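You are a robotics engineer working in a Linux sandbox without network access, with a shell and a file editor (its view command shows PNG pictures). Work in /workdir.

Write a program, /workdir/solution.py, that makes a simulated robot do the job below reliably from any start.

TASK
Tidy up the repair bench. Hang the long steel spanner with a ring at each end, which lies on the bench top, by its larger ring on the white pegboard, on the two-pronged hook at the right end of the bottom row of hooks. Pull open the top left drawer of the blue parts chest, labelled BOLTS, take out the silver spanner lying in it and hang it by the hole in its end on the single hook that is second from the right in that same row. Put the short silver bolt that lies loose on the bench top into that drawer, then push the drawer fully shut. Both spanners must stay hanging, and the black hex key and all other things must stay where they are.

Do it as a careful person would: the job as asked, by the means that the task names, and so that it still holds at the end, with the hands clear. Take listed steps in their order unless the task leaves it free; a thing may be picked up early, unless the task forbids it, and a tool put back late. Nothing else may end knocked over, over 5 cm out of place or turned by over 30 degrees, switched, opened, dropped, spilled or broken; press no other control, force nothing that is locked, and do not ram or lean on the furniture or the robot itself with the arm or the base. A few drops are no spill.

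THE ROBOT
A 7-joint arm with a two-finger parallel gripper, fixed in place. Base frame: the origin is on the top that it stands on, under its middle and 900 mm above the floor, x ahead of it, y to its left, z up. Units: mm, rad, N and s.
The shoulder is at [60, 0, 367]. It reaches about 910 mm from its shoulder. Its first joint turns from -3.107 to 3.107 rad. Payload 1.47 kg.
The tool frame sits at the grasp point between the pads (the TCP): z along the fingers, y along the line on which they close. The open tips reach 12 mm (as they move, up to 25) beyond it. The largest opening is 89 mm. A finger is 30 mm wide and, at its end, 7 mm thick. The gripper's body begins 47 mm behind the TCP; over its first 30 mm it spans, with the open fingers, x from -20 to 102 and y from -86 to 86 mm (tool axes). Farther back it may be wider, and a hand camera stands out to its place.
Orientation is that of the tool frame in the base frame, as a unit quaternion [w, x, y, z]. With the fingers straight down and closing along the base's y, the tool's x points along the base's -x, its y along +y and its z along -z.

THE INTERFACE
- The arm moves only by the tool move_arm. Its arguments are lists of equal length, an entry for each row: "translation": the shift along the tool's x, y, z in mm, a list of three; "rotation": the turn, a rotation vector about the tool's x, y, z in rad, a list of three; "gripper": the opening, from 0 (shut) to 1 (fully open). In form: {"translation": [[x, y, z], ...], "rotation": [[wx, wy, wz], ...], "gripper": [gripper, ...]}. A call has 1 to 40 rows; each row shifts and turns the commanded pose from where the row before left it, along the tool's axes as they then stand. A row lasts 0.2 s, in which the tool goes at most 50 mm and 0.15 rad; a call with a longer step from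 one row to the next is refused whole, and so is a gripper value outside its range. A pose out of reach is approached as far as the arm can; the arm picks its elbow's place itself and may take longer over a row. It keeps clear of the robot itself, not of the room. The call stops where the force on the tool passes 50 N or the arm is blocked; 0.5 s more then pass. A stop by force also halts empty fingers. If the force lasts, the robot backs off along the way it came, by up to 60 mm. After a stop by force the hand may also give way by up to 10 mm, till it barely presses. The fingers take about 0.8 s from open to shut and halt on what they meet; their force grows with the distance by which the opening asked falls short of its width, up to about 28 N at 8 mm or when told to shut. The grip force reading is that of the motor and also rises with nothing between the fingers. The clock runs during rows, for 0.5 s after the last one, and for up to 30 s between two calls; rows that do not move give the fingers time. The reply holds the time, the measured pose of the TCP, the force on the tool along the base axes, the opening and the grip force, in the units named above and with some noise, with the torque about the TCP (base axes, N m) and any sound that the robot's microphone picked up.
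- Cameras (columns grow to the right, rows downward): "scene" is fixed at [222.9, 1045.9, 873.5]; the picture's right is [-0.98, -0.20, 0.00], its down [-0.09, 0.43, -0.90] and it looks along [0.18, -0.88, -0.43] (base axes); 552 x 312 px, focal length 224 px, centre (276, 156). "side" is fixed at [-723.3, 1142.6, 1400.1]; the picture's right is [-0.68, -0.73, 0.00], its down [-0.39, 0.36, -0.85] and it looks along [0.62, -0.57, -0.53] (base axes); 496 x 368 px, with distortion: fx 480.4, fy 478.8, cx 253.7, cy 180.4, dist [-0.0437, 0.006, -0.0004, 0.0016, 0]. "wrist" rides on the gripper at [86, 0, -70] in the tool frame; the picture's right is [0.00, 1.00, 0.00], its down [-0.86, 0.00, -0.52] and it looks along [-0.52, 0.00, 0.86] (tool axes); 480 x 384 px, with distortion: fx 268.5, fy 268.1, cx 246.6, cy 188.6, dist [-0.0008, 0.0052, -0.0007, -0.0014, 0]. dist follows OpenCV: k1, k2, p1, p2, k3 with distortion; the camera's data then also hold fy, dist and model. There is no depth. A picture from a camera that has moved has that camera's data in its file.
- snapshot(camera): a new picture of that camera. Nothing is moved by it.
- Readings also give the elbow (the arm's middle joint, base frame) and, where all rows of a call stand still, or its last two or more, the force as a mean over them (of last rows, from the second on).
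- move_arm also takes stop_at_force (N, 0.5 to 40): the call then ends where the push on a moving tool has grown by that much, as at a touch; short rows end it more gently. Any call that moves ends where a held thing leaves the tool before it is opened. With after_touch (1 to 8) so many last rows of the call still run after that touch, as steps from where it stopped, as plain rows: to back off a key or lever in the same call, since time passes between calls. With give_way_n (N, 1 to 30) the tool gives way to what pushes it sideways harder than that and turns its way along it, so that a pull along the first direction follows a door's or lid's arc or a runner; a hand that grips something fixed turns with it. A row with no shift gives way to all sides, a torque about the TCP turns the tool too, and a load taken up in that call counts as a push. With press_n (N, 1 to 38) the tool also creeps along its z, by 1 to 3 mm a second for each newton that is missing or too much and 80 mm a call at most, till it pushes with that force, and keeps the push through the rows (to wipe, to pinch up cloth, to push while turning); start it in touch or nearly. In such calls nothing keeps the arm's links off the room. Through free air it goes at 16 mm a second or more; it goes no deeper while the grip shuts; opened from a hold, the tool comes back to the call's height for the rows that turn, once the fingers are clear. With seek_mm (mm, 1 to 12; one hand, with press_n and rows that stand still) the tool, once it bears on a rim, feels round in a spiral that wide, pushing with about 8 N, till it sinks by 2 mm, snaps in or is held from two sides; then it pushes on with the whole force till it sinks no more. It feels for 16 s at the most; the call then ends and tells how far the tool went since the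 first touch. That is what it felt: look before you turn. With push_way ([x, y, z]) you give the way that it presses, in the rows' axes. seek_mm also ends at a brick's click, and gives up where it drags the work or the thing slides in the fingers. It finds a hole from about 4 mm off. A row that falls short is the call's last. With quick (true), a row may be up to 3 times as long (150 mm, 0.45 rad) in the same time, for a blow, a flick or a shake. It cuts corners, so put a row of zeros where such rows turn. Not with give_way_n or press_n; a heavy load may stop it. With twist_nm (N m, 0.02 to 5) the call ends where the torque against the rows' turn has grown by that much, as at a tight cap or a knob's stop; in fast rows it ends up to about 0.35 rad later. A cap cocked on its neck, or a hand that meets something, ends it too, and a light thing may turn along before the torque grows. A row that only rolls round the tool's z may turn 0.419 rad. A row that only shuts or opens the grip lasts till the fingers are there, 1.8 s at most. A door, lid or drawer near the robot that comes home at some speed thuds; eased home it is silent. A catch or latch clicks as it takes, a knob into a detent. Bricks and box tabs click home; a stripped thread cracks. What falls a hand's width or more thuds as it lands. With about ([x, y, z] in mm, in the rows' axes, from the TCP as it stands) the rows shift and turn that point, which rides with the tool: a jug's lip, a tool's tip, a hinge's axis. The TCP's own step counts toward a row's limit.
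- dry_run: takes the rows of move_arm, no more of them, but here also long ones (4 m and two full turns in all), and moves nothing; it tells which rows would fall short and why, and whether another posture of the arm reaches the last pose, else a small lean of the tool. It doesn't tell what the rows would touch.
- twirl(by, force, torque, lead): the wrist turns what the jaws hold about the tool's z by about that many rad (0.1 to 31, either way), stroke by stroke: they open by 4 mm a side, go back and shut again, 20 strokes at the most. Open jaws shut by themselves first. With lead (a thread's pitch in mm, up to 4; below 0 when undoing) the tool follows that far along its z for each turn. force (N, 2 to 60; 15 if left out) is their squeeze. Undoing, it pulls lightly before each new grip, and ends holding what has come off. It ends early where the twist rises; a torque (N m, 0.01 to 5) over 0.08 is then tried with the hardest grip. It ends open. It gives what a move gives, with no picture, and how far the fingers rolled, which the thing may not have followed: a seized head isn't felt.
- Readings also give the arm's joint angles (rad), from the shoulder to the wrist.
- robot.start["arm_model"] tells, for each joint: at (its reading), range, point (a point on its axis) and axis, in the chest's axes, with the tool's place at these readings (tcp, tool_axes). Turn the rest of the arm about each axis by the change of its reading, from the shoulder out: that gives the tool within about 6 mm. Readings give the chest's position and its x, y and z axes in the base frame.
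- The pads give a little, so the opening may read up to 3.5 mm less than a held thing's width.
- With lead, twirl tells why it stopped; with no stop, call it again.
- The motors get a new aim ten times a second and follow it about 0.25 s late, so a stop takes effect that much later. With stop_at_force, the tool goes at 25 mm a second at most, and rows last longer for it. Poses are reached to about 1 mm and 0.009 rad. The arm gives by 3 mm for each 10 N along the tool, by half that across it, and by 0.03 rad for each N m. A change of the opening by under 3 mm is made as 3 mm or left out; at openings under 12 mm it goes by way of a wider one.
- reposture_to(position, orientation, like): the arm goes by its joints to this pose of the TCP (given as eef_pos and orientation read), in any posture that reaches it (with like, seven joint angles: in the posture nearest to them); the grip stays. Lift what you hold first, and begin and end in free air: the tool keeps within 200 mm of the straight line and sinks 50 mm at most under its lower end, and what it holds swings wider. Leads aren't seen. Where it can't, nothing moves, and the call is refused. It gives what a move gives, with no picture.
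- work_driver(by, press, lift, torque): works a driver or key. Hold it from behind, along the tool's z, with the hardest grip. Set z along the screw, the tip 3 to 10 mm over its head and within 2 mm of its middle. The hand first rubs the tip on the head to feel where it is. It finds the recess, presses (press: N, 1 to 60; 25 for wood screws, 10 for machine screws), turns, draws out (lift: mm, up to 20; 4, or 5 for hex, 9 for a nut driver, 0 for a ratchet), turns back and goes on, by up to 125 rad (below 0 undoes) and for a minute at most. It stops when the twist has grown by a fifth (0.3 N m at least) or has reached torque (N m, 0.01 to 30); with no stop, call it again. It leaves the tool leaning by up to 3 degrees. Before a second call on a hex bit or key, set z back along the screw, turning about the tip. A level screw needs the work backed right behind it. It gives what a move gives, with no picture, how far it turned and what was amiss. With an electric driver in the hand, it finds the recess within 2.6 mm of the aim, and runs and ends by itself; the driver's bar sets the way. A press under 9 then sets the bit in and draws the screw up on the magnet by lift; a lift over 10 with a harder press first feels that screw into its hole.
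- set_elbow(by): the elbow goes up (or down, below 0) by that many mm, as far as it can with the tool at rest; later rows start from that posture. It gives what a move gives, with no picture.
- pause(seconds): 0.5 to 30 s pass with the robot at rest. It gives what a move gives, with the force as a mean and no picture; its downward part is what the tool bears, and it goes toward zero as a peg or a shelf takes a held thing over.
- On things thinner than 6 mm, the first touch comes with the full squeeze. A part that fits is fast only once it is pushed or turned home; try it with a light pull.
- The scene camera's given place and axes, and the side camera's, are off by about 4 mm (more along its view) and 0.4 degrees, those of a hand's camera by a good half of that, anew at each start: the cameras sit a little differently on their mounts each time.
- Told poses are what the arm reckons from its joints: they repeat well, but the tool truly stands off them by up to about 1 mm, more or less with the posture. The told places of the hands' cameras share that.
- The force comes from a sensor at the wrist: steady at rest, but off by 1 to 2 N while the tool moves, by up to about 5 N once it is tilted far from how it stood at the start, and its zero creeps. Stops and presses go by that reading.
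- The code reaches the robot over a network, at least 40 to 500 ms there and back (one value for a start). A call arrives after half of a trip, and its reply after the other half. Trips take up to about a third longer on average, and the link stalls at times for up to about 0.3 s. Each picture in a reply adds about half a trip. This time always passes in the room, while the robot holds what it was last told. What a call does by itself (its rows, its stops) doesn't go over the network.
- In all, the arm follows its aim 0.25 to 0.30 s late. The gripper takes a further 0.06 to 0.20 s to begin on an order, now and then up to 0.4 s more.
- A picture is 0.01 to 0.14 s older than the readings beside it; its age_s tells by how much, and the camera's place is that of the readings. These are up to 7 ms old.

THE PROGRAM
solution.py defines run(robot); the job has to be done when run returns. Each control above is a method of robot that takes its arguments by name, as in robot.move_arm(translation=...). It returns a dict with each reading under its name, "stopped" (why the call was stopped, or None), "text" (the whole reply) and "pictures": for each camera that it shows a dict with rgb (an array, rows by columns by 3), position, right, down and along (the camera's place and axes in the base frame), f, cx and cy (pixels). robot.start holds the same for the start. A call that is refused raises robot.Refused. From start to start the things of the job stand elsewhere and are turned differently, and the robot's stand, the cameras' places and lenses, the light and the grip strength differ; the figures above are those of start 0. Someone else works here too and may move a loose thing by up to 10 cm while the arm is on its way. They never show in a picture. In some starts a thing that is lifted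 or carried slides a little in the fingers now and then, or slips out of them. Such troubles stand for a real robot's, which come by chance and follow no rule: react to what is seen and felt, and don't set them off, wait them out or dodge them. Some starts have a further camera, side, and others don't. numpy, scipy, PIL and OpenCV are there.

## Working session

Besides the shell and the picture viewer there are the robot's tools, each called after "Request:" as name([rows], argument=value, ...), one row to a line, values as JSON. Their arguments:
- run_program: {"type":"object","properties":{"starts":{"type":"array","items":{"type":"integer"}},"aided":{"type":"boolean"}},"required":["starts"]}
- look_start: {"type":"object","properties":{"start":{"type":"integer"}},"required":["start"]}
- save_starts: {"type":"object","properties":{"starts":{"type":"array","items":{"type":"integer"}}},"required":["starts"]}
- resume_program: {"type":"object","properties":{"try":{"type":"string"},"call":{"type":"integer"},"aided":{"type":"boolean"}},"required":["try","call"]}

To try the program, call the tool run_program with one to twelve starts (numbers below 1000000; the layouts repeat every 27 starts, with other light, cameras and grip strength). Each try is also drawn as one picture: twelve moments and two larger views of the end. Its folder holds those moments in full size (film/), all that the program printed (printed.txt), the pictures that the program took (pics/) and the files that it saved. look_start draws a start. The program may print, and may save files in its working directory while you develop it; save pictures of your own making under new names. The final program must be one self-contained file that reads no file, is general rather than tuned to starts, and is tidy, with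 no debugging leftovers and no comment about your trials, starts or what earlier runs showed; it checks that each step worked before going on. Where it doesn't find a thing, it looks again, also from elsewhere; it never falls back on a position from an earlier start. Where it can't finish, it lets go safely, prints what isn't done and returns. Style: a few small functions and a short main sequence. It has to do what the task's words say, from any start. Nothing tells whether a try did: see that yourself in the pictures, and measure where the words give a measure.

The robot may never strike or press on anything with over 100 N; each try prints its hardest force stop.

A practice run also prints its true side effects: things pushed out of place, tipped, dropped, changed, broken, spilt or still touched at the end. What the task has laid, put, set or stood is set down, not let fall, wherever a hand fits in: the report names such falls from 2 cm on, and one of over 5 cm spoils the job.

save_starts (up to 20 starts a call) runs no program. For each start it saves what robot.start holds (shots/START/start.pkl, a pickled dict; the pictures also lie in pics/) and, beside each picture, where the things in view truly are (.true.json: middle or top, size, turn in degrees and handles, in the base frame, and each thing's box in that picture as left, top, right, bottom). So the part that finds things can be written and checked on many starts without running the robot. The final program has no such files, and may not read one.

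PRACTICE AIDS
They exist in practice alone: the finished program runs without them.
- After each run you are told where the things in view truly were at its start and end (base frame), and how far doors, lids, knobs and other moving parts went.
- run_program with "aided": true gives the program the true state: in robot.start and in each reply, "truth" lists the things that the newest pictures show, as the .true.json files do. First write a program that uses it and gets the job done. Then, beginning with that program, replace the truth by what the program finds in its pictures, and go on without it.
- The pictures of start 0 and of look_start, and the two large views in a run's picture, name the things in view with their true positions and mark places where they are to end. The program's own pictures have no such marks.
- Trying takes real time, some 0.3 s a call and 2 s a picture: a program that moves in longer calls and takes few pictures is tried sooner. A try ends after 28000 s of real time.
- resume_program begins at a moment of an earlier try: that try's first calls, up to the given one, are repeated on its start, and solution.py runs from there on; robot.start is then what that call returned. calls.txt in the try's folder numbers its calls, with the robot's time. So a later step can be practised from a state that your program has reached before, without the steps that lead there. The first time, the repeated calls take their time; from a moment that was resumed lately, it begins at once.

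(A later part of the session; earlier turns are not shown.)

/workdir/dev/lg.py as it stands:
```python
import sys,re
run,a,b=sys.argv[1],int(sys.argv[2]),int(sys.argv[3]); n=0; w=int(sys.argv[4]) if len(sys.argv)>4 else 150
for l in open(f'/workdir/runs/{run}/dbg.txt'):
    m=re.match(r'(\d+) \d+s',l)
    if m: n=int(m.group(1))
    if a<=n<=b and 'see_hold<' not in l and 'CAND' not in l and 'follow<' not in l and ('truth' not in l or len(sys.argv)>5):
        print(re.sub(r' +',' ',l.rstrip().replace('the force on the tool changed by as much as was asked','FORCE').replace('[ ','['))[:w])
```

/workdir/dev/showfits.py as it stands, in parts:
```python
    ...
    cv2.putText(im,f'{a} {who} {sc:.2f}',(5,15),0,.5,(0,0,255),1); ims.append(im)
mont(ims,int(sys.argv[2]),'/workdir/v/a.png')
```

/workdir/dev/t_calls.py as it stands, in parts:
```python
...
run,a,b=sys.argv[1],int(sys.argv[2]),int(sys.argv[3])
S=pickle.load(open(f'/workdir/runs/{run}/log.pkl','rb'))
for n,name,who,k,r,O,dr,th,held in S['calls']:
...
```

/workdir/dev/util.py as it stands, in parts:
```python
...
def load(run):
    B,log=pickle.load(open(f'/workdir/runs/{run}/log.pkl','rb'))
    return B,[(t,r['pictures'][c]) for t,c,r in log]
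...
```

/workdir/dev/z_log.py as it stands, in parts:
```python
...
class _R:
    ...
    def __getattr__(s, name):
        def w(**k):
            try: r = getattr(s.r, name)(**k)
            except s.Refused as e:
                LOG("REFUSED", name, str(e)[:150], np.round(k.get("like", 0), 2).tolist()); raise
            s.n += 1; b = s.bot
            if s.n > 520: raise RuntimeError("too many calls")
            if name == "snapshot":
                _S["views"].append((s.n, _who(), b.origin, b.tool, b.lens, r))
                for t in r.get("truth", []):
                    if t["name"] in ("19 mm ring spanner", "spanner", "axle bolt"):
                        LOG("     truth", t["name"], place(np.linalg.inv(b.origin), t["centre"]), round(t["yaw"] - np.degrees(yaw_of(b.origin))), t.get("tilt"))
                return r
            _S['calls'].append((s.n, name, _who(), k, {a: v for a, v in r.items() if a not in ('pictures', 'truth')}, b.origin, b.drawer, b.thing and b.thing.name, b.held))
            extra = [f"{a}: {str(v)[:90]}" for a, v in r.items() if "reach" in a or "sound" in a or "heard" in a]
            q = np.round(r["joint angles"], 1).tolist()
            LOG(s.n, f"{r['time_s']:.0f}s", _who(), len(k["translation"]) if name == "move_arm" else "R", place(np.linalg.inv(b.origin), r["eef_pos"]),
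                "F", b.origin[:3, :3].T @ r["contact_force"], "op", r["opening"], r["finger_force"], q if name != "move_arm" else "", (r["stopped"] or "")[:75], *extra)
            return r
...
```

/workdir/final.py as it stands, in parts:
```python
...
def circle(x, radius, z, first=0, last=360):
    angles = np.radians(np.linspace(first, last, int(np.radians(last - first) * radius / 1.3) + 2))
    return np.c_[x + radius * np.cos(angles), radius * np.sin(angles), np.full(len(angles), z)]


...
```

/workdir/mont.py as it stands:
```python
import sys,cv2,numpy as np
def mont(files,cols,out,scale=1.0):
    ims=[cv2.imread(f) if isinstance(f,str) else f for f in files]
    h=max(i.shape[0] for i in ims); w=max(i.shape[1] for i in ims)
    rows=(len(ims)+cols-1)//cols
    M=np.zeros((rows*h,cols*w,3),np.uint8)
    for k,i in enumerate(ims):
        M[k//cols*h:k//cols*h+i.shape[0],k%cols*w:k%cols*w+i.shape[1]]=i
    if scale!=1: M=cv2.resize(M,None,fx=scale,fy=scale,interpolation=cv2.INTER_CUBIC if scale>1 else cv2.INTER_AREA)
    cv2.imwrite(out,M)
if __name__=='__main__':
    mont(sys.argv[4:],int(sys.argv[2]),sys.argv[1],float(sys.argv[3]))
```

```bash
cd /workdir && python dev/lg.py 019_start49 170 215 135 t | grep -v "spanner\|search<pick_up score 0.[0-3]" | head -70; echo ...; python dev/lg.py 019_start49 296 316 150 | head -40
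```

```text
170 438s move<go 7 [-102.5 -256.8 156.3] F [-0. -0.7 0.1] op 10.0 28.0
171 445s move<follow 6 [-76.4 -272.5 183.9] F [-0.3 -0.4 0.3] op 10.0 28.3
PRINT Trouble: the bolt slipped out of the fingers
173 449s move<follow 6 [ 1. -263.8 373.4] F [0.1 -0.4 0. ] op 0.0 22.4
174 452s move<follow 11 [-148.1 -151.2 385.5] F [-0.1 -0.1 0.3] op 0.0 22.3
175 454s grip<look_at 1 [-148. -151.3 385.5] F [-0.1 -0.1 0.3] op 88.8 0.0
 truth axle bolt [ 61.1 -341.3 7.9] -17 0
 FIT#60 search<pick_up score 0.59 at [ 46.6 -337.2 9. ] yaw 175.4 d [0.9 -5. 0. ] [0. 0. 2.]
 FIT#61 search<pick_up score 0.53 at [ 84.3 -339.5 9. ] yaw -4.5 d [6.5 7. 0. ] [0. 0. 2.2]
179 465s move<follow 6 [122.9 -344.6 148.3] F [0.3 -0.5 0.7] op 88.8 0.0
 truth axle bolt [ 61.1 -341.3 7.9] -17 0
 FIT#62 straddle<pick_up score 0.61 at [ 48. -338.3 9. ] yaw 162.8 d [-1.5 0.9 0. ] [ 0. 0. -12.5]
 FIT#63 straddle<pick_up score 0.54 at [ 82.1 -347.6 9. ] yaw -14.1 d [5.9 -7.4 0. ] [0. 0. -9.4]
181 467s grip<straddle 1 [123.1 -344.4 148.6] F [0.4 -0.7 0.7] op 29.2 0.1
182 472s move<go 9 [ 83.8 -350.2 61.6] F [-0. -0.7 0.8] op 29.2 0.0
 truth axle bolt [ 61.1 -341.3 7.9] -17 0
 FIT#64 see_again<straddle score 0.75 at [ 46. -337.5 9. ] yaw 162.4 d [2.1 -0.2 0. ] [0. 0. -0.4]
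184 474s move<touch 3 [ 76.1 -348.4 44.3] F [-0.2 -1.5 1.7] op 29.2 0.0 stopped in row 3: FORCE; th
 TOUCH straddle<pick_up -16.7
PRINT Trouble: a finger landed on something beside the bolt
185 479s move<go 6 [121.4 -360.7 148.4] F [-0. -0.5 0.6] op 29.2 0.0
186 483s move<follow 11 [ 9.1 -256.5 371.5] F [-0.2 -0.3 0.6] op 29.2 0.1
188 486s grip<look_at 1 [-137.6 -174.8 384.4] F [-0.5 0. 0.2] op 88.8 0.0
 truth axle bolt [ 61.1 -341.3 7.9] -17 0
 FIT#65 search<pick_up score 0.60 at [ 48.3 -334. 9. ] yaw 175.2 d [2.4 -2.1 0. ] [0. 0. 15.2]
 FIT#66 search<pick_up score 0.49 at [ 81.3 -338.6 9. ] yaw -7.6 d [-0. 9.1 0. ] [0. 0. 12.4]
191 495s move<follow 6 [ 98. -308. 305.8] F [-0.3 -0.3 0.8] op 88.8 0.0
 truth axle bolt [ 61.1 -341.3 7.9] -17 0
 FIT#67 straddle<pick_up score 0.60 at [ 50.9 -338.6 9. ] yaw 162.7 d [-3.1 4.3 0. ] [ 0. 0. -12.5]
 FIT#68 straddle<pick_up score 0.43 at [ 82.4 -344.7 9. ] yaw -9.1 d [4.6 -7.8 0. ] [0. 0. -4.4]
194 498s grip<straddle 1 [124.8 -340.5 148.1] F [-0.1 -0.5 0.7] op 28.9 0.0
195 503s move<go 9 [ 86.7 -350.2 61.8] F [-0. -0.6 0.8] op 28.9 0.0
 truth axle bolt [ 61.1 -341.3 7.9] -17 0
 FIT#69 see_again<straddle score 0.70 at [ 46.2 -337.3 9. ] yaw 162.8 d [4.9 0.1 0. ] [0. 0. 0.1]
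197 505s move<touch 4 [ 75. -346. 43.3] F [-0.4 -0.9 3. ] op 28.3 0.0 stopped in row 4: FORCE; th
 TOUCH straddle<pick_up -15.0
PRINT Trouble: a finger landed on something beside the bolt
198 511s move<go 6 [124. -361.4 147.9] F [-0. -0.7 0.5] op 28.9 0.0
202 518s grip<look_at 1 [-137.7 -175. 384.2] F [-0.2 -0.1 0.2] op 88.8 0.0
 truth axle bolt [ 61.1 -341.3 7.9] -17 0
 FIT#70 search<pick_up score 0.64 at [ 45.8 -325.7 9. ] yaw 162.5 d [7.6 -9.1 0. ] [0. 0. 2.5]
 FIT#71 search<pick_up score 0.52 at [ 78.5 -337.6 9. ] yaw -22.7 d [-3.1 9.1 0. ] [0. 0. -2.7]
 truth axle bolt [ 61.1 -341.3 7.9] -17 0
 FIT#72 straddle<pick_up score 0.60 at [ 81.7 -347.4 9. ] yaw -16.3 d [6.8 -7.8 0. ] [0. 0. 6.5]
 FIT#73 straddle<pick_up score 0.46 at [ 50.3 -331.5 9. ] yaw 149.0 d [-2. 5.3 0. ] [0. 0. -8.3]
PRINT Trouble: the bolt does not lie as it seemed to
 truth axle bolt [ 61.1 -341.3 7.9] -17 0
 FIT#74 search<pick_up score 0.63 at [ 45.7 -325.7 9. ] yaw 162.4 d [7.6 -9.1 0. ] [0. 0. 2.4]
 FIT#75 search<pick_up score 0.50 at [ 81. -342.2 9. ] yaw -11.3 d [0.9 5.7 0. ] [0. 0. 8.7]
 truth axle bolt [ 61.1 -341.3 7.9] -17 0
 FIT#76 straddle<pick_up score 0.59 at [ 84.2 -347.3 9. ] yaw -12.7 d [4.1 -4.4 0. ] [0. 0. -1.4]
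 FIT#77 straddle<pick_up score 0.70 at [ 50.6 -339.1 9. ] yaw 164.2 d [0.1 3. 0. ] [0. 0. -4.5]
PRINT Trouble: the bolt does not lie as it seemed to
...
296 684s move<go 2 [103.6 -219.1 380.2] F [-0.6 0.1 0.5] op 88.8 0.0
 FIT#127 see_drawer<slide_drawer score 0.29 at [3.9 5. 0. ] yaw 0.0 d [ 3.9 125.8 0. ] [0. 0. 0.]
PRINT Trouble: the drawer's front does not show
298 686s move<follow 6 [103.9 -219.1 381.1] F [-0.6 -0.4 0.1] op 88.8 0.0
299 688s move<go 2 [103.9 -219.1 381.1] F [-0.8 -0.4 0.1] op 88.8 0.1
 FIT#128 see_drawer<slide_drawer score 0.28 at [ -1. -121.3 0. ] yaw 0.0 d [-1. -0.4 0. ] [0. 0. 0.]
301 689s move<go 2 [ 63.9 -218.6 380.7] F [-0.4 -0.4 0.4] op 88.8 0.1
 FIT#129 see_drawer<slide_drawer score 0.25 at [ -1.3 -111.2 0. ] yaw 0.0 d [-1.3 9.7 0. ] [0. 0. 0.]
303 690s move<go 3 [144.3 -218.9 381.4] F [-0.7 -0.3 0.5] op 88.8 0.1
 FIT#130 see_drawer<slide_drawer score 0.23 at [ -0.2 -120.3 0. ] yaw 0.0 d [-0.2 0.6 0. ] [0. 0. 0.]
305 692s move<go 2 [103.5 -219.3 380.6] F [-0.5 -0.5 0.5] op 88.8 0.0
 FIT#131 see_drawer<slide_drawer score 0.35 at [3.9 2.8 0. ] yaw 0.0 d [ 3.9 123.7 0. ] [0. 0. 0.]
307 694s move<go 5 [103. -53. 331.1] F [-1.5 -2.7 -0.1] op 44.9 0.1 stopped in row 5: the held thing left the tool; the commanded pose is now t
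PRINT Trouble: the hand did not get where it should
308 696s move<follow 6 [103.9 -95.7 380.5] F [-0.6 -0.1 0.2] op 44.9 0.1
309 698s move<go 2 [103.9 -95.5 380.4] F [-0.6 -0.1 0.2] op 88.8 0.1
 FIT#132 see_drawer<slide_drawer score 0.75 at [280. -330.2 0.4] yaw -90.2 d [-0.6 0.7 -0.7] [0. 0. -0.2]
 FIT#133 see_drawer<slide_drawer score 0.20 at [ 0.9 -23.2 0. ] yaw 0.0 d [ 0.9 -26. 0. ] [0. 0. 0.]
311 700s move<go 2 [63.2 -94.9 380.8] F [-0.5 -0.2 0.1] op 88.8 0.0
 FIT#134 see_drawer<slide_drawer score 0.82 at [281.2 -329.9 1. ] yaw -90.8 d [-0.3 1.2 0.6] [0. 0. -0.6]
 FIT#135 see_drawer<slide_drawer score 0.25 at [ 0.5 -17.8 0. ] yaw 0.0 d [ 0.5 -20.6 0. ] [0. 0. 0.]
313 702s move<go 3 [144.5 -95.8 379.6] F [-0.6 -0.2 0.3] op 88.8 0.2
 FIT#136 see_drawer<slide_drawer score 0.67 at [279.6 -330.4 0.3] yaw -89.9 d [0.5 -1.6 -0.7] [0. 0. 0.9]
 FIT#137 see_drawer<slide_drawer score 0.21 at [-0.3 -23.2 0. ] yaw 0.0 d [-0.3 -26. 0. ] [0. 0. 0.]
315 704s move<go 2 [103.4 -95.7 380.9] F [-0.5 -0.3 0.2] op 88.8 0.2
 FIT#138 see_drawer<slide_drawer score 0.77 at [280. -329.9 0.3] yaw -90.0 d [-0.5 0.5 -0.1] [0. 0. -0.1]
 FIT#139 see_drawer<slide_drawer score 0.47 at [3.9 99.4 0. ] yaw 0.0 d [3.9 96.6 0. ] [0. 0. 0.]
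PRINT Trouble: the drawer's front does not show
```

```bash
cd /workdir && cat dev/showfits.py | head -20; cat > dev/sf.py <<'E'
"""sf.py cols scale run:fit ... -> whole pictures with outlines (append ! for none)"""
import sys,pickle,cv2,numpy as np
cols,s=int(sys.argv[1]),float(sys.argv[2]); tiles=[]; C={}
for a in sys.argv[3:]:
    run,ks=a.split(':')
    if run not in C: C[run]=pickle.load(open(f'/workdir/runs/{run}/log.pkl','rb'))
    for k in ks.split(','):
        who,sc,vs=C[run]['fits'][int(k.rstrip('!'))]; rgb,uv=vs[-1]
        im=cv2.resize(np.ascontiguousarray(rgb[:,:,::-1]),(int(480*s),int(384*s)),interpolation=cv2.INTER_CUBIC)
        if '!' not in k:
            for p in uv.mean(1): cv2.circle(im,tuple(np.int32((p+.5)*s)),0,(0,255,0),-1)
        cv2.putText(im,f'{run} #{k} {sc:.2f}',(2,12),0,.4,(0,255,255)); tiles.append(im)
while len(tiles)%cols: tiles.append(tiles[0]*0)
cv2.imwrite('/workdir/v/a.png',np.vstack([np.hstack(tiles[i:i+cols]) for i in range(0,len(tiles),cols)]))
E
python dev/sf.py 3 1 019_start49:128,130,133,62,64,72
```

```text
import sys,pickle,glob,cv2,numpy as np
sys.path.insert(0,'/workdir')
from mont import mont
run=glob.glob('/workdir/runs/'+sys.argv[1]+'*')[0] if '_' not in sys.argv[1] else '/workdir/runs/'+sys.argv[1]
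S=pickle.load(open(run+'/log.pkl','rb')); ims=[]; s=float(sys.argv[3])
for a in sys.argv[4:]:
    k,_,j=a.partition('.'); who,sc,vs=S['fits'][int(k)]; rgb,uv=vs[int(j or -1)]
    im=cv2.resize(np.ascontiguousarray(rgb[:,:,::-1]),None,fx=s,fy=s,interpolation=cv2.INTER_CUBIC)
    for p in uv[:,0]: cv2.circle(im,tuple(np.int32(((p+.5)*s-.5)*8)),6,(0,255,0),-1,cv2.LINE_AA,3)
    cv2.putText(im,f'{a} {who} {sc:.2f}',(5,15),0,.5,(0,0,255),1); ims.append(im)
mont(ims,int(sys.argv[2]),'/workdir/v/a.png')
```

View /workdir/v/a.png

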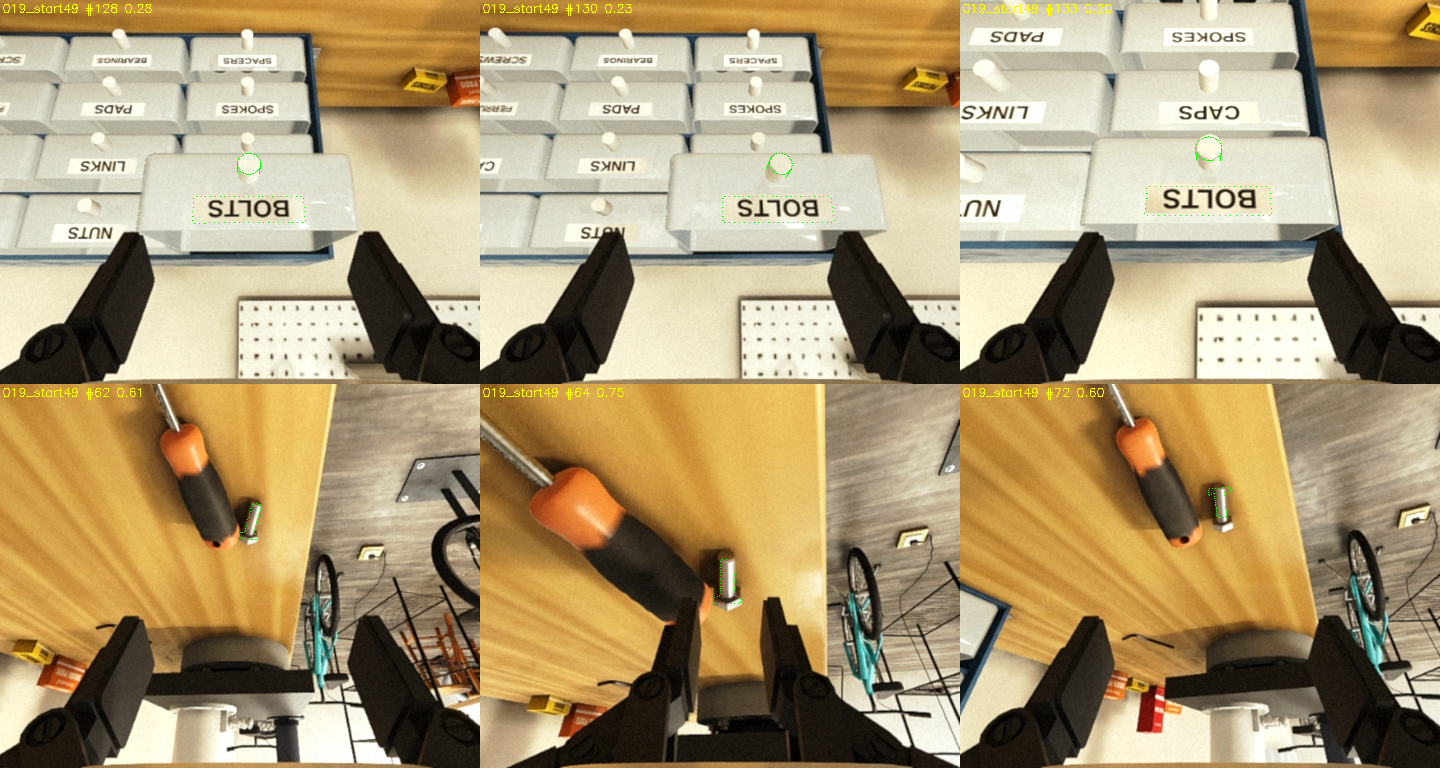

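```bash
cd /workdir && python dev/lg.py 019_start50 143 192 125 t | grep -v "bolt\|19 mm\|search<pick_up score 0.[0-3]" | head -52; echo; python dev/lg.py 019_start54 254 330 125 t | grep -v "bolt\|19 mm\|search<pick_up score 0.[0-3]\|grip<look" | head -60
```

```text
143 362s grip<close_on 1 [-18.2 24.9 369.2] F [0.4 0.4 0.6] op 13.3 27.9
144 364s move<go 11 [-14.4 1.2 430.3] F [0.8 0.7 -0.2] op 0.0 19.5 stopped in row 5: the held thing left the tool; the comman
PRINT Trouble: the silver spanner slipped out of the fingers
145 373s move<go 10 [-113.5 -75.5 477.3] F [0.8 0.4 -0.2] op 0.0 20.2
146 376s move<follow 11 [-13. -111.9 456.8] F [0.8 0.6 -0.1] op 0.0 19.5
147 379s move<follow 11 [103.8 -120.8 442.2] F [0.7 0.7 -0.3] op 0.0 19.7
148 381s grip<look_at 1 [103.8 -120.9 442.1] F [0.5 0.5 -0.3] op 88.9 0.0
 truth spanner [35.4 28.9 361.5] -1 0
150 386s move<follow 6 [104.6 -88.6 473.3] F [0.7 0.6 -0.4] op 88.9 0.1
 truth spanner [35.4 28.9 361.5] -1 0
152 391s move<follow 6 [150.4 6.5 562.5] F [0.5 0.6 -0.4] op 88.9 0.2
 truth spanner [35.4 28.9 361.5] -1 0
 FIT#55 search<pick_up score 0.76 at [-36.8 30. 363. ] yaw 179.0 d [-3. 1.6 0. ] [0. 0. 1.8]
 FIT#56 search<pick_up score 0.58 at [113.1 27.2 363. ] yaw -2.8 d [3.1 3. 0. ] [0. 0. 0.]
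 truth spanner [35.4 28.9 361.5] -1 0
 FIT#57 straddle<pick_up score 0.74 at [-39.2 29.5 363. ] yaw 179.1 d [2.4 0.5 0. ] [0. 0. 0.2]
157 403s grip<straddle 1 [58.2 -24.6 500. ] F [0.8 0.6 -0.1] op 0.0 22.5
158 408s move<go 9 [16.6 13.6 422.7] F [0.6 0.5 -0.1] op 0.0 22.9
159 410s move<touch 3 [ 5.2 25.8 398.5] F [0.6 0.6 -0.1] op 0.0 22.9
160 413s move<touch 16 [ 0.4 29.6 391.2] F [0.3 0.6 0.1] op 0.0 22.3 stopped in row 14: FORCE; t
 TOUCH straddle<pick_up 3.5
161 414s move<straddle 2 [ 0.4 29.6 391.2] F [0.5 0.8 0.1] op 0.0 22.2
162 420s move<pick_up 26 [-64.4 28. 388.9] F [0.6 0.4 -0.2] op 0.0 22.2
163 426s move<go 7 [-11.1 -25.7 494.9] F [0.4 0.6 -0.4] op 0.0 22.7
164 430s move<follow 11 [103.9 -120.3 443.1] F [0.4 0.6 -0.2] op 0.0 23.1
165 431s grip<look_at 1 [103.8 -120.1 443.1] F [0.3 0.6 -0.4] op 88.4 0.1
 truth spanner [ 0.8 28. 361.5] 11 1
167 436s move<follow 6 [104.4 -88.4 472.3] F [0.4 0.4 -0.4] op 88.4 0.0
 truth spanner [ 0.8 28. 361.5] 11 1
169 441s move<follow 6 [149.3 7.3 562.1] F [0.6 0.4 -0.4] op 88.4 0.1
 truth spanner [ 0.8 28. 361.5] 11 1
 FIT#74 search<pick_up score 0.68 at [-69. 14. 363.] yaw -168.6 d [-1.5 -0.3 0. ] [0. 0. 0.2]
 FIT#75 search<pick_up score 0.55 at [77.9 44. 363. ] yaw 13.0 d [1.7 1.1 0. ] [0. 0. 1.7]
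171 456s move<follow 6 [65.9 -35.2 536. ] F [0.4 0.5 -0.4] op 88.4 0.0
172 458s move<follow 6 [-29.3 -54.4 499.8] F [0.5 0.8 -0.4] op 88.4 0.1
 truth spanner [ 0.8 28. 361.5] 11 1
 FIT#76 straddle<pick_up score 0.66 at [-71.2 12.3 363. ] yaw -168.5 d [2.5 1.2 0. ] [0. 0. 0.1]
174 460s grip<straddle 1 [-28.9 -54.5 499.6] F [0.4 0.3 -0.3] op 0.0 22.9
175 465s move<go 9 [-31.3 -1.1 422.2] F [0.2 0.5 -0.5] op 0.0 22.7
176 467s move<touch 3 [-31.4 14.3 399.9] F [0.5 0.1 -0.5] op 0.0 22.5
177 471s move<touch 18 [-31.7 24.5 386. ] F [0.2 0.5 -0.2] op 0.0 22.5
PRINT Trouble: the hand felt nothing where it should
178 478s move<go 7 [-31.5 -57.2 499.3] F [0.2 0.5 -0.3] op 0.0 23.5
179 480s move<follow 6 [104.3 -119.6 442.1] F [0.4 0.4 -0.5] op 0.0 22.5
180 482s grip<look_at 1 [104.4 -119.4 441.8] F [0.3 0.4 -0.5] op 88.9 0.0
 truth spanner [ 0.8 28. 361.5] 14 1
182 487s move<follow 6 [104.1 -88.8 472.5] F [0.2 0.4 -0.5] op 88.9 0.1
 truth spanner [ 0.8 28. 361.5] 14 1
184 492s move<follow 6 [150. 7.2 563.1] F [0.3 0.4 -0.3] op 88.9 0.1
 truth spanner [ 0.8 28. 361.5] 14 1
 FIT#93 search<pick_up score 0.70 at [-68. 9.7 363. ] yaw -166.5 d [-3.5 0.9 0. ] [0. 0. -0.5]
 FIT#94 search<pick_up score 0.54 at [75.4 47.5 363. ] yaw 16.0 d [2.1 0.8 0. ] [0. 0. 1.9]

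254 699s grip<close_on 1 [-15.7 24.6 369. ] F [-0.6 0.3 0. ] op 12.9 25.1
255 700s move<go 11 [-14.3 0.8 431.3] F [-0.6 0.3 0.2] op 0.0 20.0 stopped in row 5: the held thing left the tool; the comman
PRINT Trouble: the silver spanner slipped out of the fingers
256 710s move<go 10 [-113.8 -75.2 477.6] F [-0.6 0.1 -0.1] op 0.0 20.6
257 714s move<follow 11 [-13.4 -111.3 455.5] F [-0.7 0.1 -0.2] op 0.0 20.3
258 716s move<follow 11 [104.1 -120.8 442.8] F [-0.8 -0.1 0.1] op 0.0 19.8
 truth spanner [34.1 27.1 361. ] 0 0
261 724s move<follow 6 [104. -88.3 472.7] F [-0.6 0.2 -0.1] op 88.7 0.1
 truth spanner [34.1 27.1 361. ] 0 0
263 729s move<follow 6 [150.7 6.1 562.2] F [-0.6 0.3 -0.4] op 88.7 0.0
 truth spanner [34.1 27.1 361. ] 0 0
 FIT#100 search<pick_up score 0.75 at [-42. 25.7 363. ] yaw -179.9 d [-1.8 0.3 0. ] [0. 0. 0.1]
 FIT#101 search<pick_up score 0.59 at [108.4 27.4 363. ] yaw 0.8 d [2.6 1.4 0. ] [0. 0. 0.8]
 truth spanner [34.1 27.1 361. ] 0 0
 FIT#102 straddle<pick_up score 0.71 at [-41.8 26.2 363. ] yaw -179.9 d [-0.3 -0.5 0. ] [0. 0. -0.]
268 741s grip<straddle 1 [52.6 -28. 499.8] F [-0.9 0.3 0. ] op 0.0 20.5
269 746s move<go 9 [13.5 10.5 422.1] F [-0.6 0.1 0.2] op 0.0 20.2
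270 748s move<touch 3 [ 3.3 22.3 399.7] F [-0.8 0.5 0. ] op 0.0 20.0
271 752s move<touch 18 [-1.2 27.1 391.9] F [-0.2 0.5 0.4] op 0.0 18.9 stopped in row 14: FORCE; t
 TOUCH straddle<pick_up 2.6
272 753s move<straddle 2 [-1.3 27. 391.9] F [-0.4 0.2 0.3] op 0.0 19.0
273 758s move<pick_up 26 [-69.5 24.1 387. ] F [-1. 0.4 0.2] op 0.0 20.5
274 765s move<go 7 [-16.1 -28.5 493.7] F [-0.4 0.1 -0.1] op 0.0 20.3
275 768s move<follow 11 [104. -120.6 442.9] F [-0.8 0.5 0.3] op 0.0 20.2
 truth spanner [ 7.2 26.7 361. ] 2 0
278 775s move<follow 6 [104.4 -89.2 473.1] F [-0.6 0.3 0.1] op 88.7 0.1
 truth spanner [ 7.2 26.7 361. ] 2 0
280 780s move<follow 6 [150. 7.7 563.4] F [-0.4 0.3 0. ] op 88.7 0.0
 truth spanner [ 7.2 26.7 361. ] 2 0
 FIT#119 search<pick_up score 0.73 at [-68.3 24.8 363. ] yaw -178.5 d [-1.6 -2.4 0. ] [0. 0. -1.3]
 FIT#120 search<pick_up score 0.57 at [79.9 27.9 363. ] yaw -0.0 d [0.1 -1.8 0. ] [0. 0. -2.9]
282 794s move<follow 6 [71.3 -47.9 553. ] F [-0.5 -0.1 -0.2] op 88.7 0.1
283 796s move<follow 6 [-27.6 -48.8 498.9] F [-0.6 0.6 0.2] op 88.7 0.0
 truth spanner [ 7.2 26.7 361. ] 2 0
 FIT#121 straddle<pick_up score 0.69 at [-69.4 23.2 363. ] yaw -178.2 d [1.2 1.6 0. ] [0. 0. 0.3]
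285 799s grip<straddle 1 [-27.4 -49. 498.9] F [-0.1 0.7 0.1] op 0.0 18.6
286 804s move<go 9 [-28.1 2.6 422.6] F [-0.4 0.5 0. ] op 0.0 18.9
287 806s move<touch 3 [-28.9 19. 398.8] F [-0.3 0.3 -0.1] op 0.0 18.7
288 810s move<touch 17 [-29.1 27.6 386.3] F [-0.2 0.4 0.5] op 0.0 18.3
PRINT Trouble: the hand felt nothing where it should
289 816s move<go 7 [-27.8 -51.1 499.6] F [-0.7 0.7 0. ] op 0.0 18.6
290 819s move<follow 6 [104.4 -120.5 443.5] F [-0.4 0.3 0. ] op 0.0 18.7
 truth spanner [ 5.8 26.7 361. ] 1 0
293 826s move<follow 6 [104.1 -88.5 472.5] F [-0.8 0.3 -0.1] op 88.7 0.1
 truth spanner [ 5.8 26.7 361. ] 1 0
295 832s move<follow 6 [149.5 6.3 562.9] F [-0.6 0.4 -0.1] op 88.7 0.0
 truth spanner [ 5.8 26.7 361. ] 1 0
 FIT#138 search<pick_up score 0.71 at [-69.7 26. 363. ] yaw -179.3 d [-2.1 -0. 0. ] [0. 0. 0.7]
 FIT#139 search<pick_up score 0.56 at [78.9 27.1 363. ] yaw -0.8 d [1. 1.1 0. ] [0. 0. -0.8]
297 851s move<follow 11 [-29.5 -82.8 476.2] F [-0.8 0.6 0. ] op 88.7 0.0
 truth spanner [ 5.8 26.7 361. ] 1 0
 FIT#140 straddle<pick_up score 0.70 at [-70.4 23. 363. ] yaw -178.6 d [0.7 3.1 0. ] [0. 0. 0.8]
299 853s grip<straddle 1 [-29.2 -82.7 476.2] F [-0.6 0.6 -0.2] op 0.0 20.4
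300 858s move<go 9 [-29.3 -11.4 414.6] F [-1. 0.7 -0.3] op 0.0 20.1
301 860s move<touch 3 [-29.8 9.9 396.8] F [-0.7 0.6 0.2] op 0.0 20.8
302 864s move<touch 17 [-30.2 21.8 386.5] F [-0.7 0.7 0.2] op 0.0 20.4
PRINT Trouble: the hand felt nothing where it should
303 870s move<go 7 [-27.8 -84.6 474.6] F [-0.8 0.2 -0.1] op 0.0 20.3
304 873s move<follow 6 [103.9 -120.7 443.4] F [-0.4 0.3 -0.1] op 0.0 19.8
 truth spanner [ 5.8 26.7 361. ] 3 0
```

```bash
cd /workdir && python dev/lg.py 019_start54 71 178 125 t | grep  "19 mm\|PRINT\|straddle<pick_up score\|search<pick_up score 0.[4-9]\|see_again" | cut -c1-100| uniq | awk '{printf "%s%s", $0, (NR%2?" || ":"\n")}' | sed 's/<pick_up//g; s/ 19 mm ring spanner//g; s/ d \[[^|]*/ /g; s/Trouble: the ring spanner//g'; grep -n "see_hold<" runs/019_start54/dbg.txt | head -9 | cut -c1-150
```

```text
PRINT  slipped out of the fingers ||  truth [-44.8 -127.8 3. ] 203 90
 FIT#22 search score 0.63 at [-74.9 -52.3 3. ] yaw 113.6 ||  FIT#23 search score 0.61 at [-10.6 -200. 3. ] yaw -66.4 
 truth [-44.8 -127.8 3. ] 203 90 ||  FIT#24 straddle score 0.69 at [-14.1 -202.4 3. ] yaw -67.6 
 FIT#25 straddle score 0.70 at [-74. -54.2 3. ] yaw 112.0 || PRINT  does not lie as it seemed to
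 truth [-44.8 -127.8 3. ] 203 90 ||  FIT#26 search score 0.65 at [-75. -51.8 3. ] yaw 113.4 
 FIT#27 search score 0.63 at [-11.8 -199.6 3. ] yaw -66.9 ||  truth [-44.8 -127.8 3. ] 203 90
 FIT#28 straddle score 0.71 at [-73.8 -54.1 3. ] yaw 112.0 ||  FIT#29 straddle score 0.71 at [-13.9 -202.6 3. ] yaw -67.7 
 truth [-44.8 -127.8 3. ] 203 90 ||  FIT#30 see_again<straddle score 0.71 at [-74.7 -55.4 3. ] yaw 112.4 
PRINT  slipped out of the fingers ||  truth [-46.2 -127.8 3. ] 203 90
 FIT#31 search score 0.61 at [-76. -52.1 3. ] yaw 113.1 ||  FIT#32 search score 0.59 at [-13.1 -199.8 3. ] yaw -66.8 
 truth [-46.2 -127.8 3. ] 203 90 ||  FIT#33 straddle score 0.70 at [-15.5 -203.1 3. ] yaw -68.0 
 FIT#34 straddle score 0.73 at [-74.6 -54.4 3. ] yaw 111.6 || PRINT  does not lie as it seemed to
 truth [-46.2 -127.8 3. ] 203 90 ||  FIT#35 search score 0.62 at [-74.9 -52.1 3. ] yaw 113.1 
 FIT#36 search score 0.60 at [-14.6 -202.9 3. ] yaw -68.1 ||  truth [-46.2 -127.8 3. ] 203 90
 FIT#37 straddle score 0.60 at [-15.4 -203.6 3. ] yaw -67.9 ||  FIT#38 straddle score 0.61 at [-74.9 -54.4 3. ] yaw 111.8 
PRINT  does not lie as it seemed to ||  truth [-46.2 -127.8 3. ] 203 90
 FIT#39 search score 0.63 at [-75.5 -51.9 3. ] yaw 112.9 ||  FIT#40 search score 0.60 at [-12.9 -199.8 3. ] yaw -66.9 
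 truth [-46.2 -127.8 3. ] 203 90 ||  FIT#41 straddle score 0.71 at [-75. -54.3 3. ] yaw 111.7 
 FIT#42 straddle score 0.70 at [-15.9 -203.1 3. ] yaw -68.0 || PRINT  does not lie as it seemed to
 truth [-46.2 -127.8 3. ] 203 90 ||  FIT#43 search score 0.63 at [-75.7 -51.9 3. ] yaw 113.0 
 FIT#44 search score 0.59 at [-13.4 -199.4 3. ] yaw -67.0 ||  truth [-46.2 -127.8 3. ] 203 90
 FIT#45 straddle score 0.72 at [-74.7 -54.6 3. ] yaw 111.7 ||  FIT#46 straddle score 0.71 at [-15.4 -203.2 3. ] yaw -67.9 
 truth [-46.2 -127.8 3. ] 203 90 ||  FIT#47 see_again<straddle score 0.72 at [-76.6 -55.7 3. ] yaw 112.6 
PRINT  slipped out of the fingers ||  truth [-40.7 -214.1 3. ] 201 90
 FIT#48 search score 0.64 at [-11.8 -288.6 3. ] yaw -70.1 ||  FIT#49 search score 0.65 at [-67. -137.2 3. ] yaw 110.8 
 truth [-40.7 -214.1 3. ] 201 90 ||  FIT#50 straddle score 0.70 at [-13.1 -290.9 3. ] yaw -70.4 
 FIT#51 straddle score 0.70 at [-65.9 -139.2 3. ] yaw 109.3 ||  truth [-40.7 -214.1 3. ] 201 90
 FIT#52 see_again<straddle score 0.65 at [-12. -291.8 3. ] yaw -69.7 ||  truth [-30.3 -381.7 2. ] 180 89
 FIT#53 see_again<take_deeply score 0.46 at [-29. -460. 3.] yaw -89.3 || PRINT  slipped out of the fingers
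 truth [-32.4 -376.8 2. ] 184 89 ||  FIT#54 search score 0.61 at [-36.7 -292.6 3. ] yaw 93.6 
 FIT#55 search score 0.58 at [-27.1 -451.9 3. ] yaw -86.5 ||  truth [-32.4 -376.8 2. ] 184 89
 FIT#56 straddle score 0.59 at [-25.9 -454.9 3. ] yaw -86.1 ||  FIT#57 straddle score 0.60 at [-35.3 -295.8 3. ] yaw 93.1 
 truth [-32.4 -376.8 2. ] 184 89 ||  FIT#58 see_again<straddle score 0.56 at [-26.7 -454.2 3. ] yaw -85.7 
 truth [-31. -386.7 2. ] 180 89 ||  FIT#59 see_again<take_deeply score 0.47 at [-31.2 -464.7 3. ] yaw -90.2 
 truth [-24.7 56. 678. ] 0 175 || 346:   FIT#60 see_hold<see_hold score 1.11 at [ 3.8  0.  11. ] yaw -0.5 d [ 1.4  0.4 -1.3] [-2.5  2.2  0.2]
347:   FIT#61 see_hold<see_hold score 1.20 at [ 1.9  0.4 14.7] yaw -1.1 d [ 1.2  0.  -5.5] [-1.1 -1.3  0.7]
348:   FIT#62 see_hold<see_hold score 1.20 at [ 4.9 -0.1  9.7] yaw 0.0 d [1.9 0.6 0.3] [ 0.7  7.9 -0.4]
354:   FIT#63 see_hold<see_hold score 1.02 at [ 3.7 -0.5 11. ] yaw 0.7 d [ 1.3  1.  -1.3] [ 2.6  2.2 -1. ]
355:   FIT#64 see_hold<see_hold score 1.10 at [ 2.5 -0.4 13.3] yaw 0.2 d [ 1.2  0.9 -3.9] [ 0.1  1.3 -0.5]
356:   FIT#65 see_hold<see_hold score 1.11 at [ 4.5 -0.3 10.1] yaw 0.1 d [ 1.7  0.8 -0.2] [ 0.8  7.2 -0.5]
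363:   FIT#67 see_hold<see_hold score 0.90 at [ 3.7  1.3 10.9] yaw -2.4 d [ 1.3 -0.8 -1.3] [-2.3  2.2  1.9]
364:   FIT#68 see_hold<see_hold score 0.99 at [ 2.8  0.9 12.8] yaw -1.6 d [ 1.2 -0.4 -3.4] [-3.   2.   1.2]
365:   FIT#69 see_hold<see_hold score 1.00 at [5.1 0.5 9.3] yaw -0.8 d [1.9 0.  0.8] [-2.5  8.8  0.6]
```

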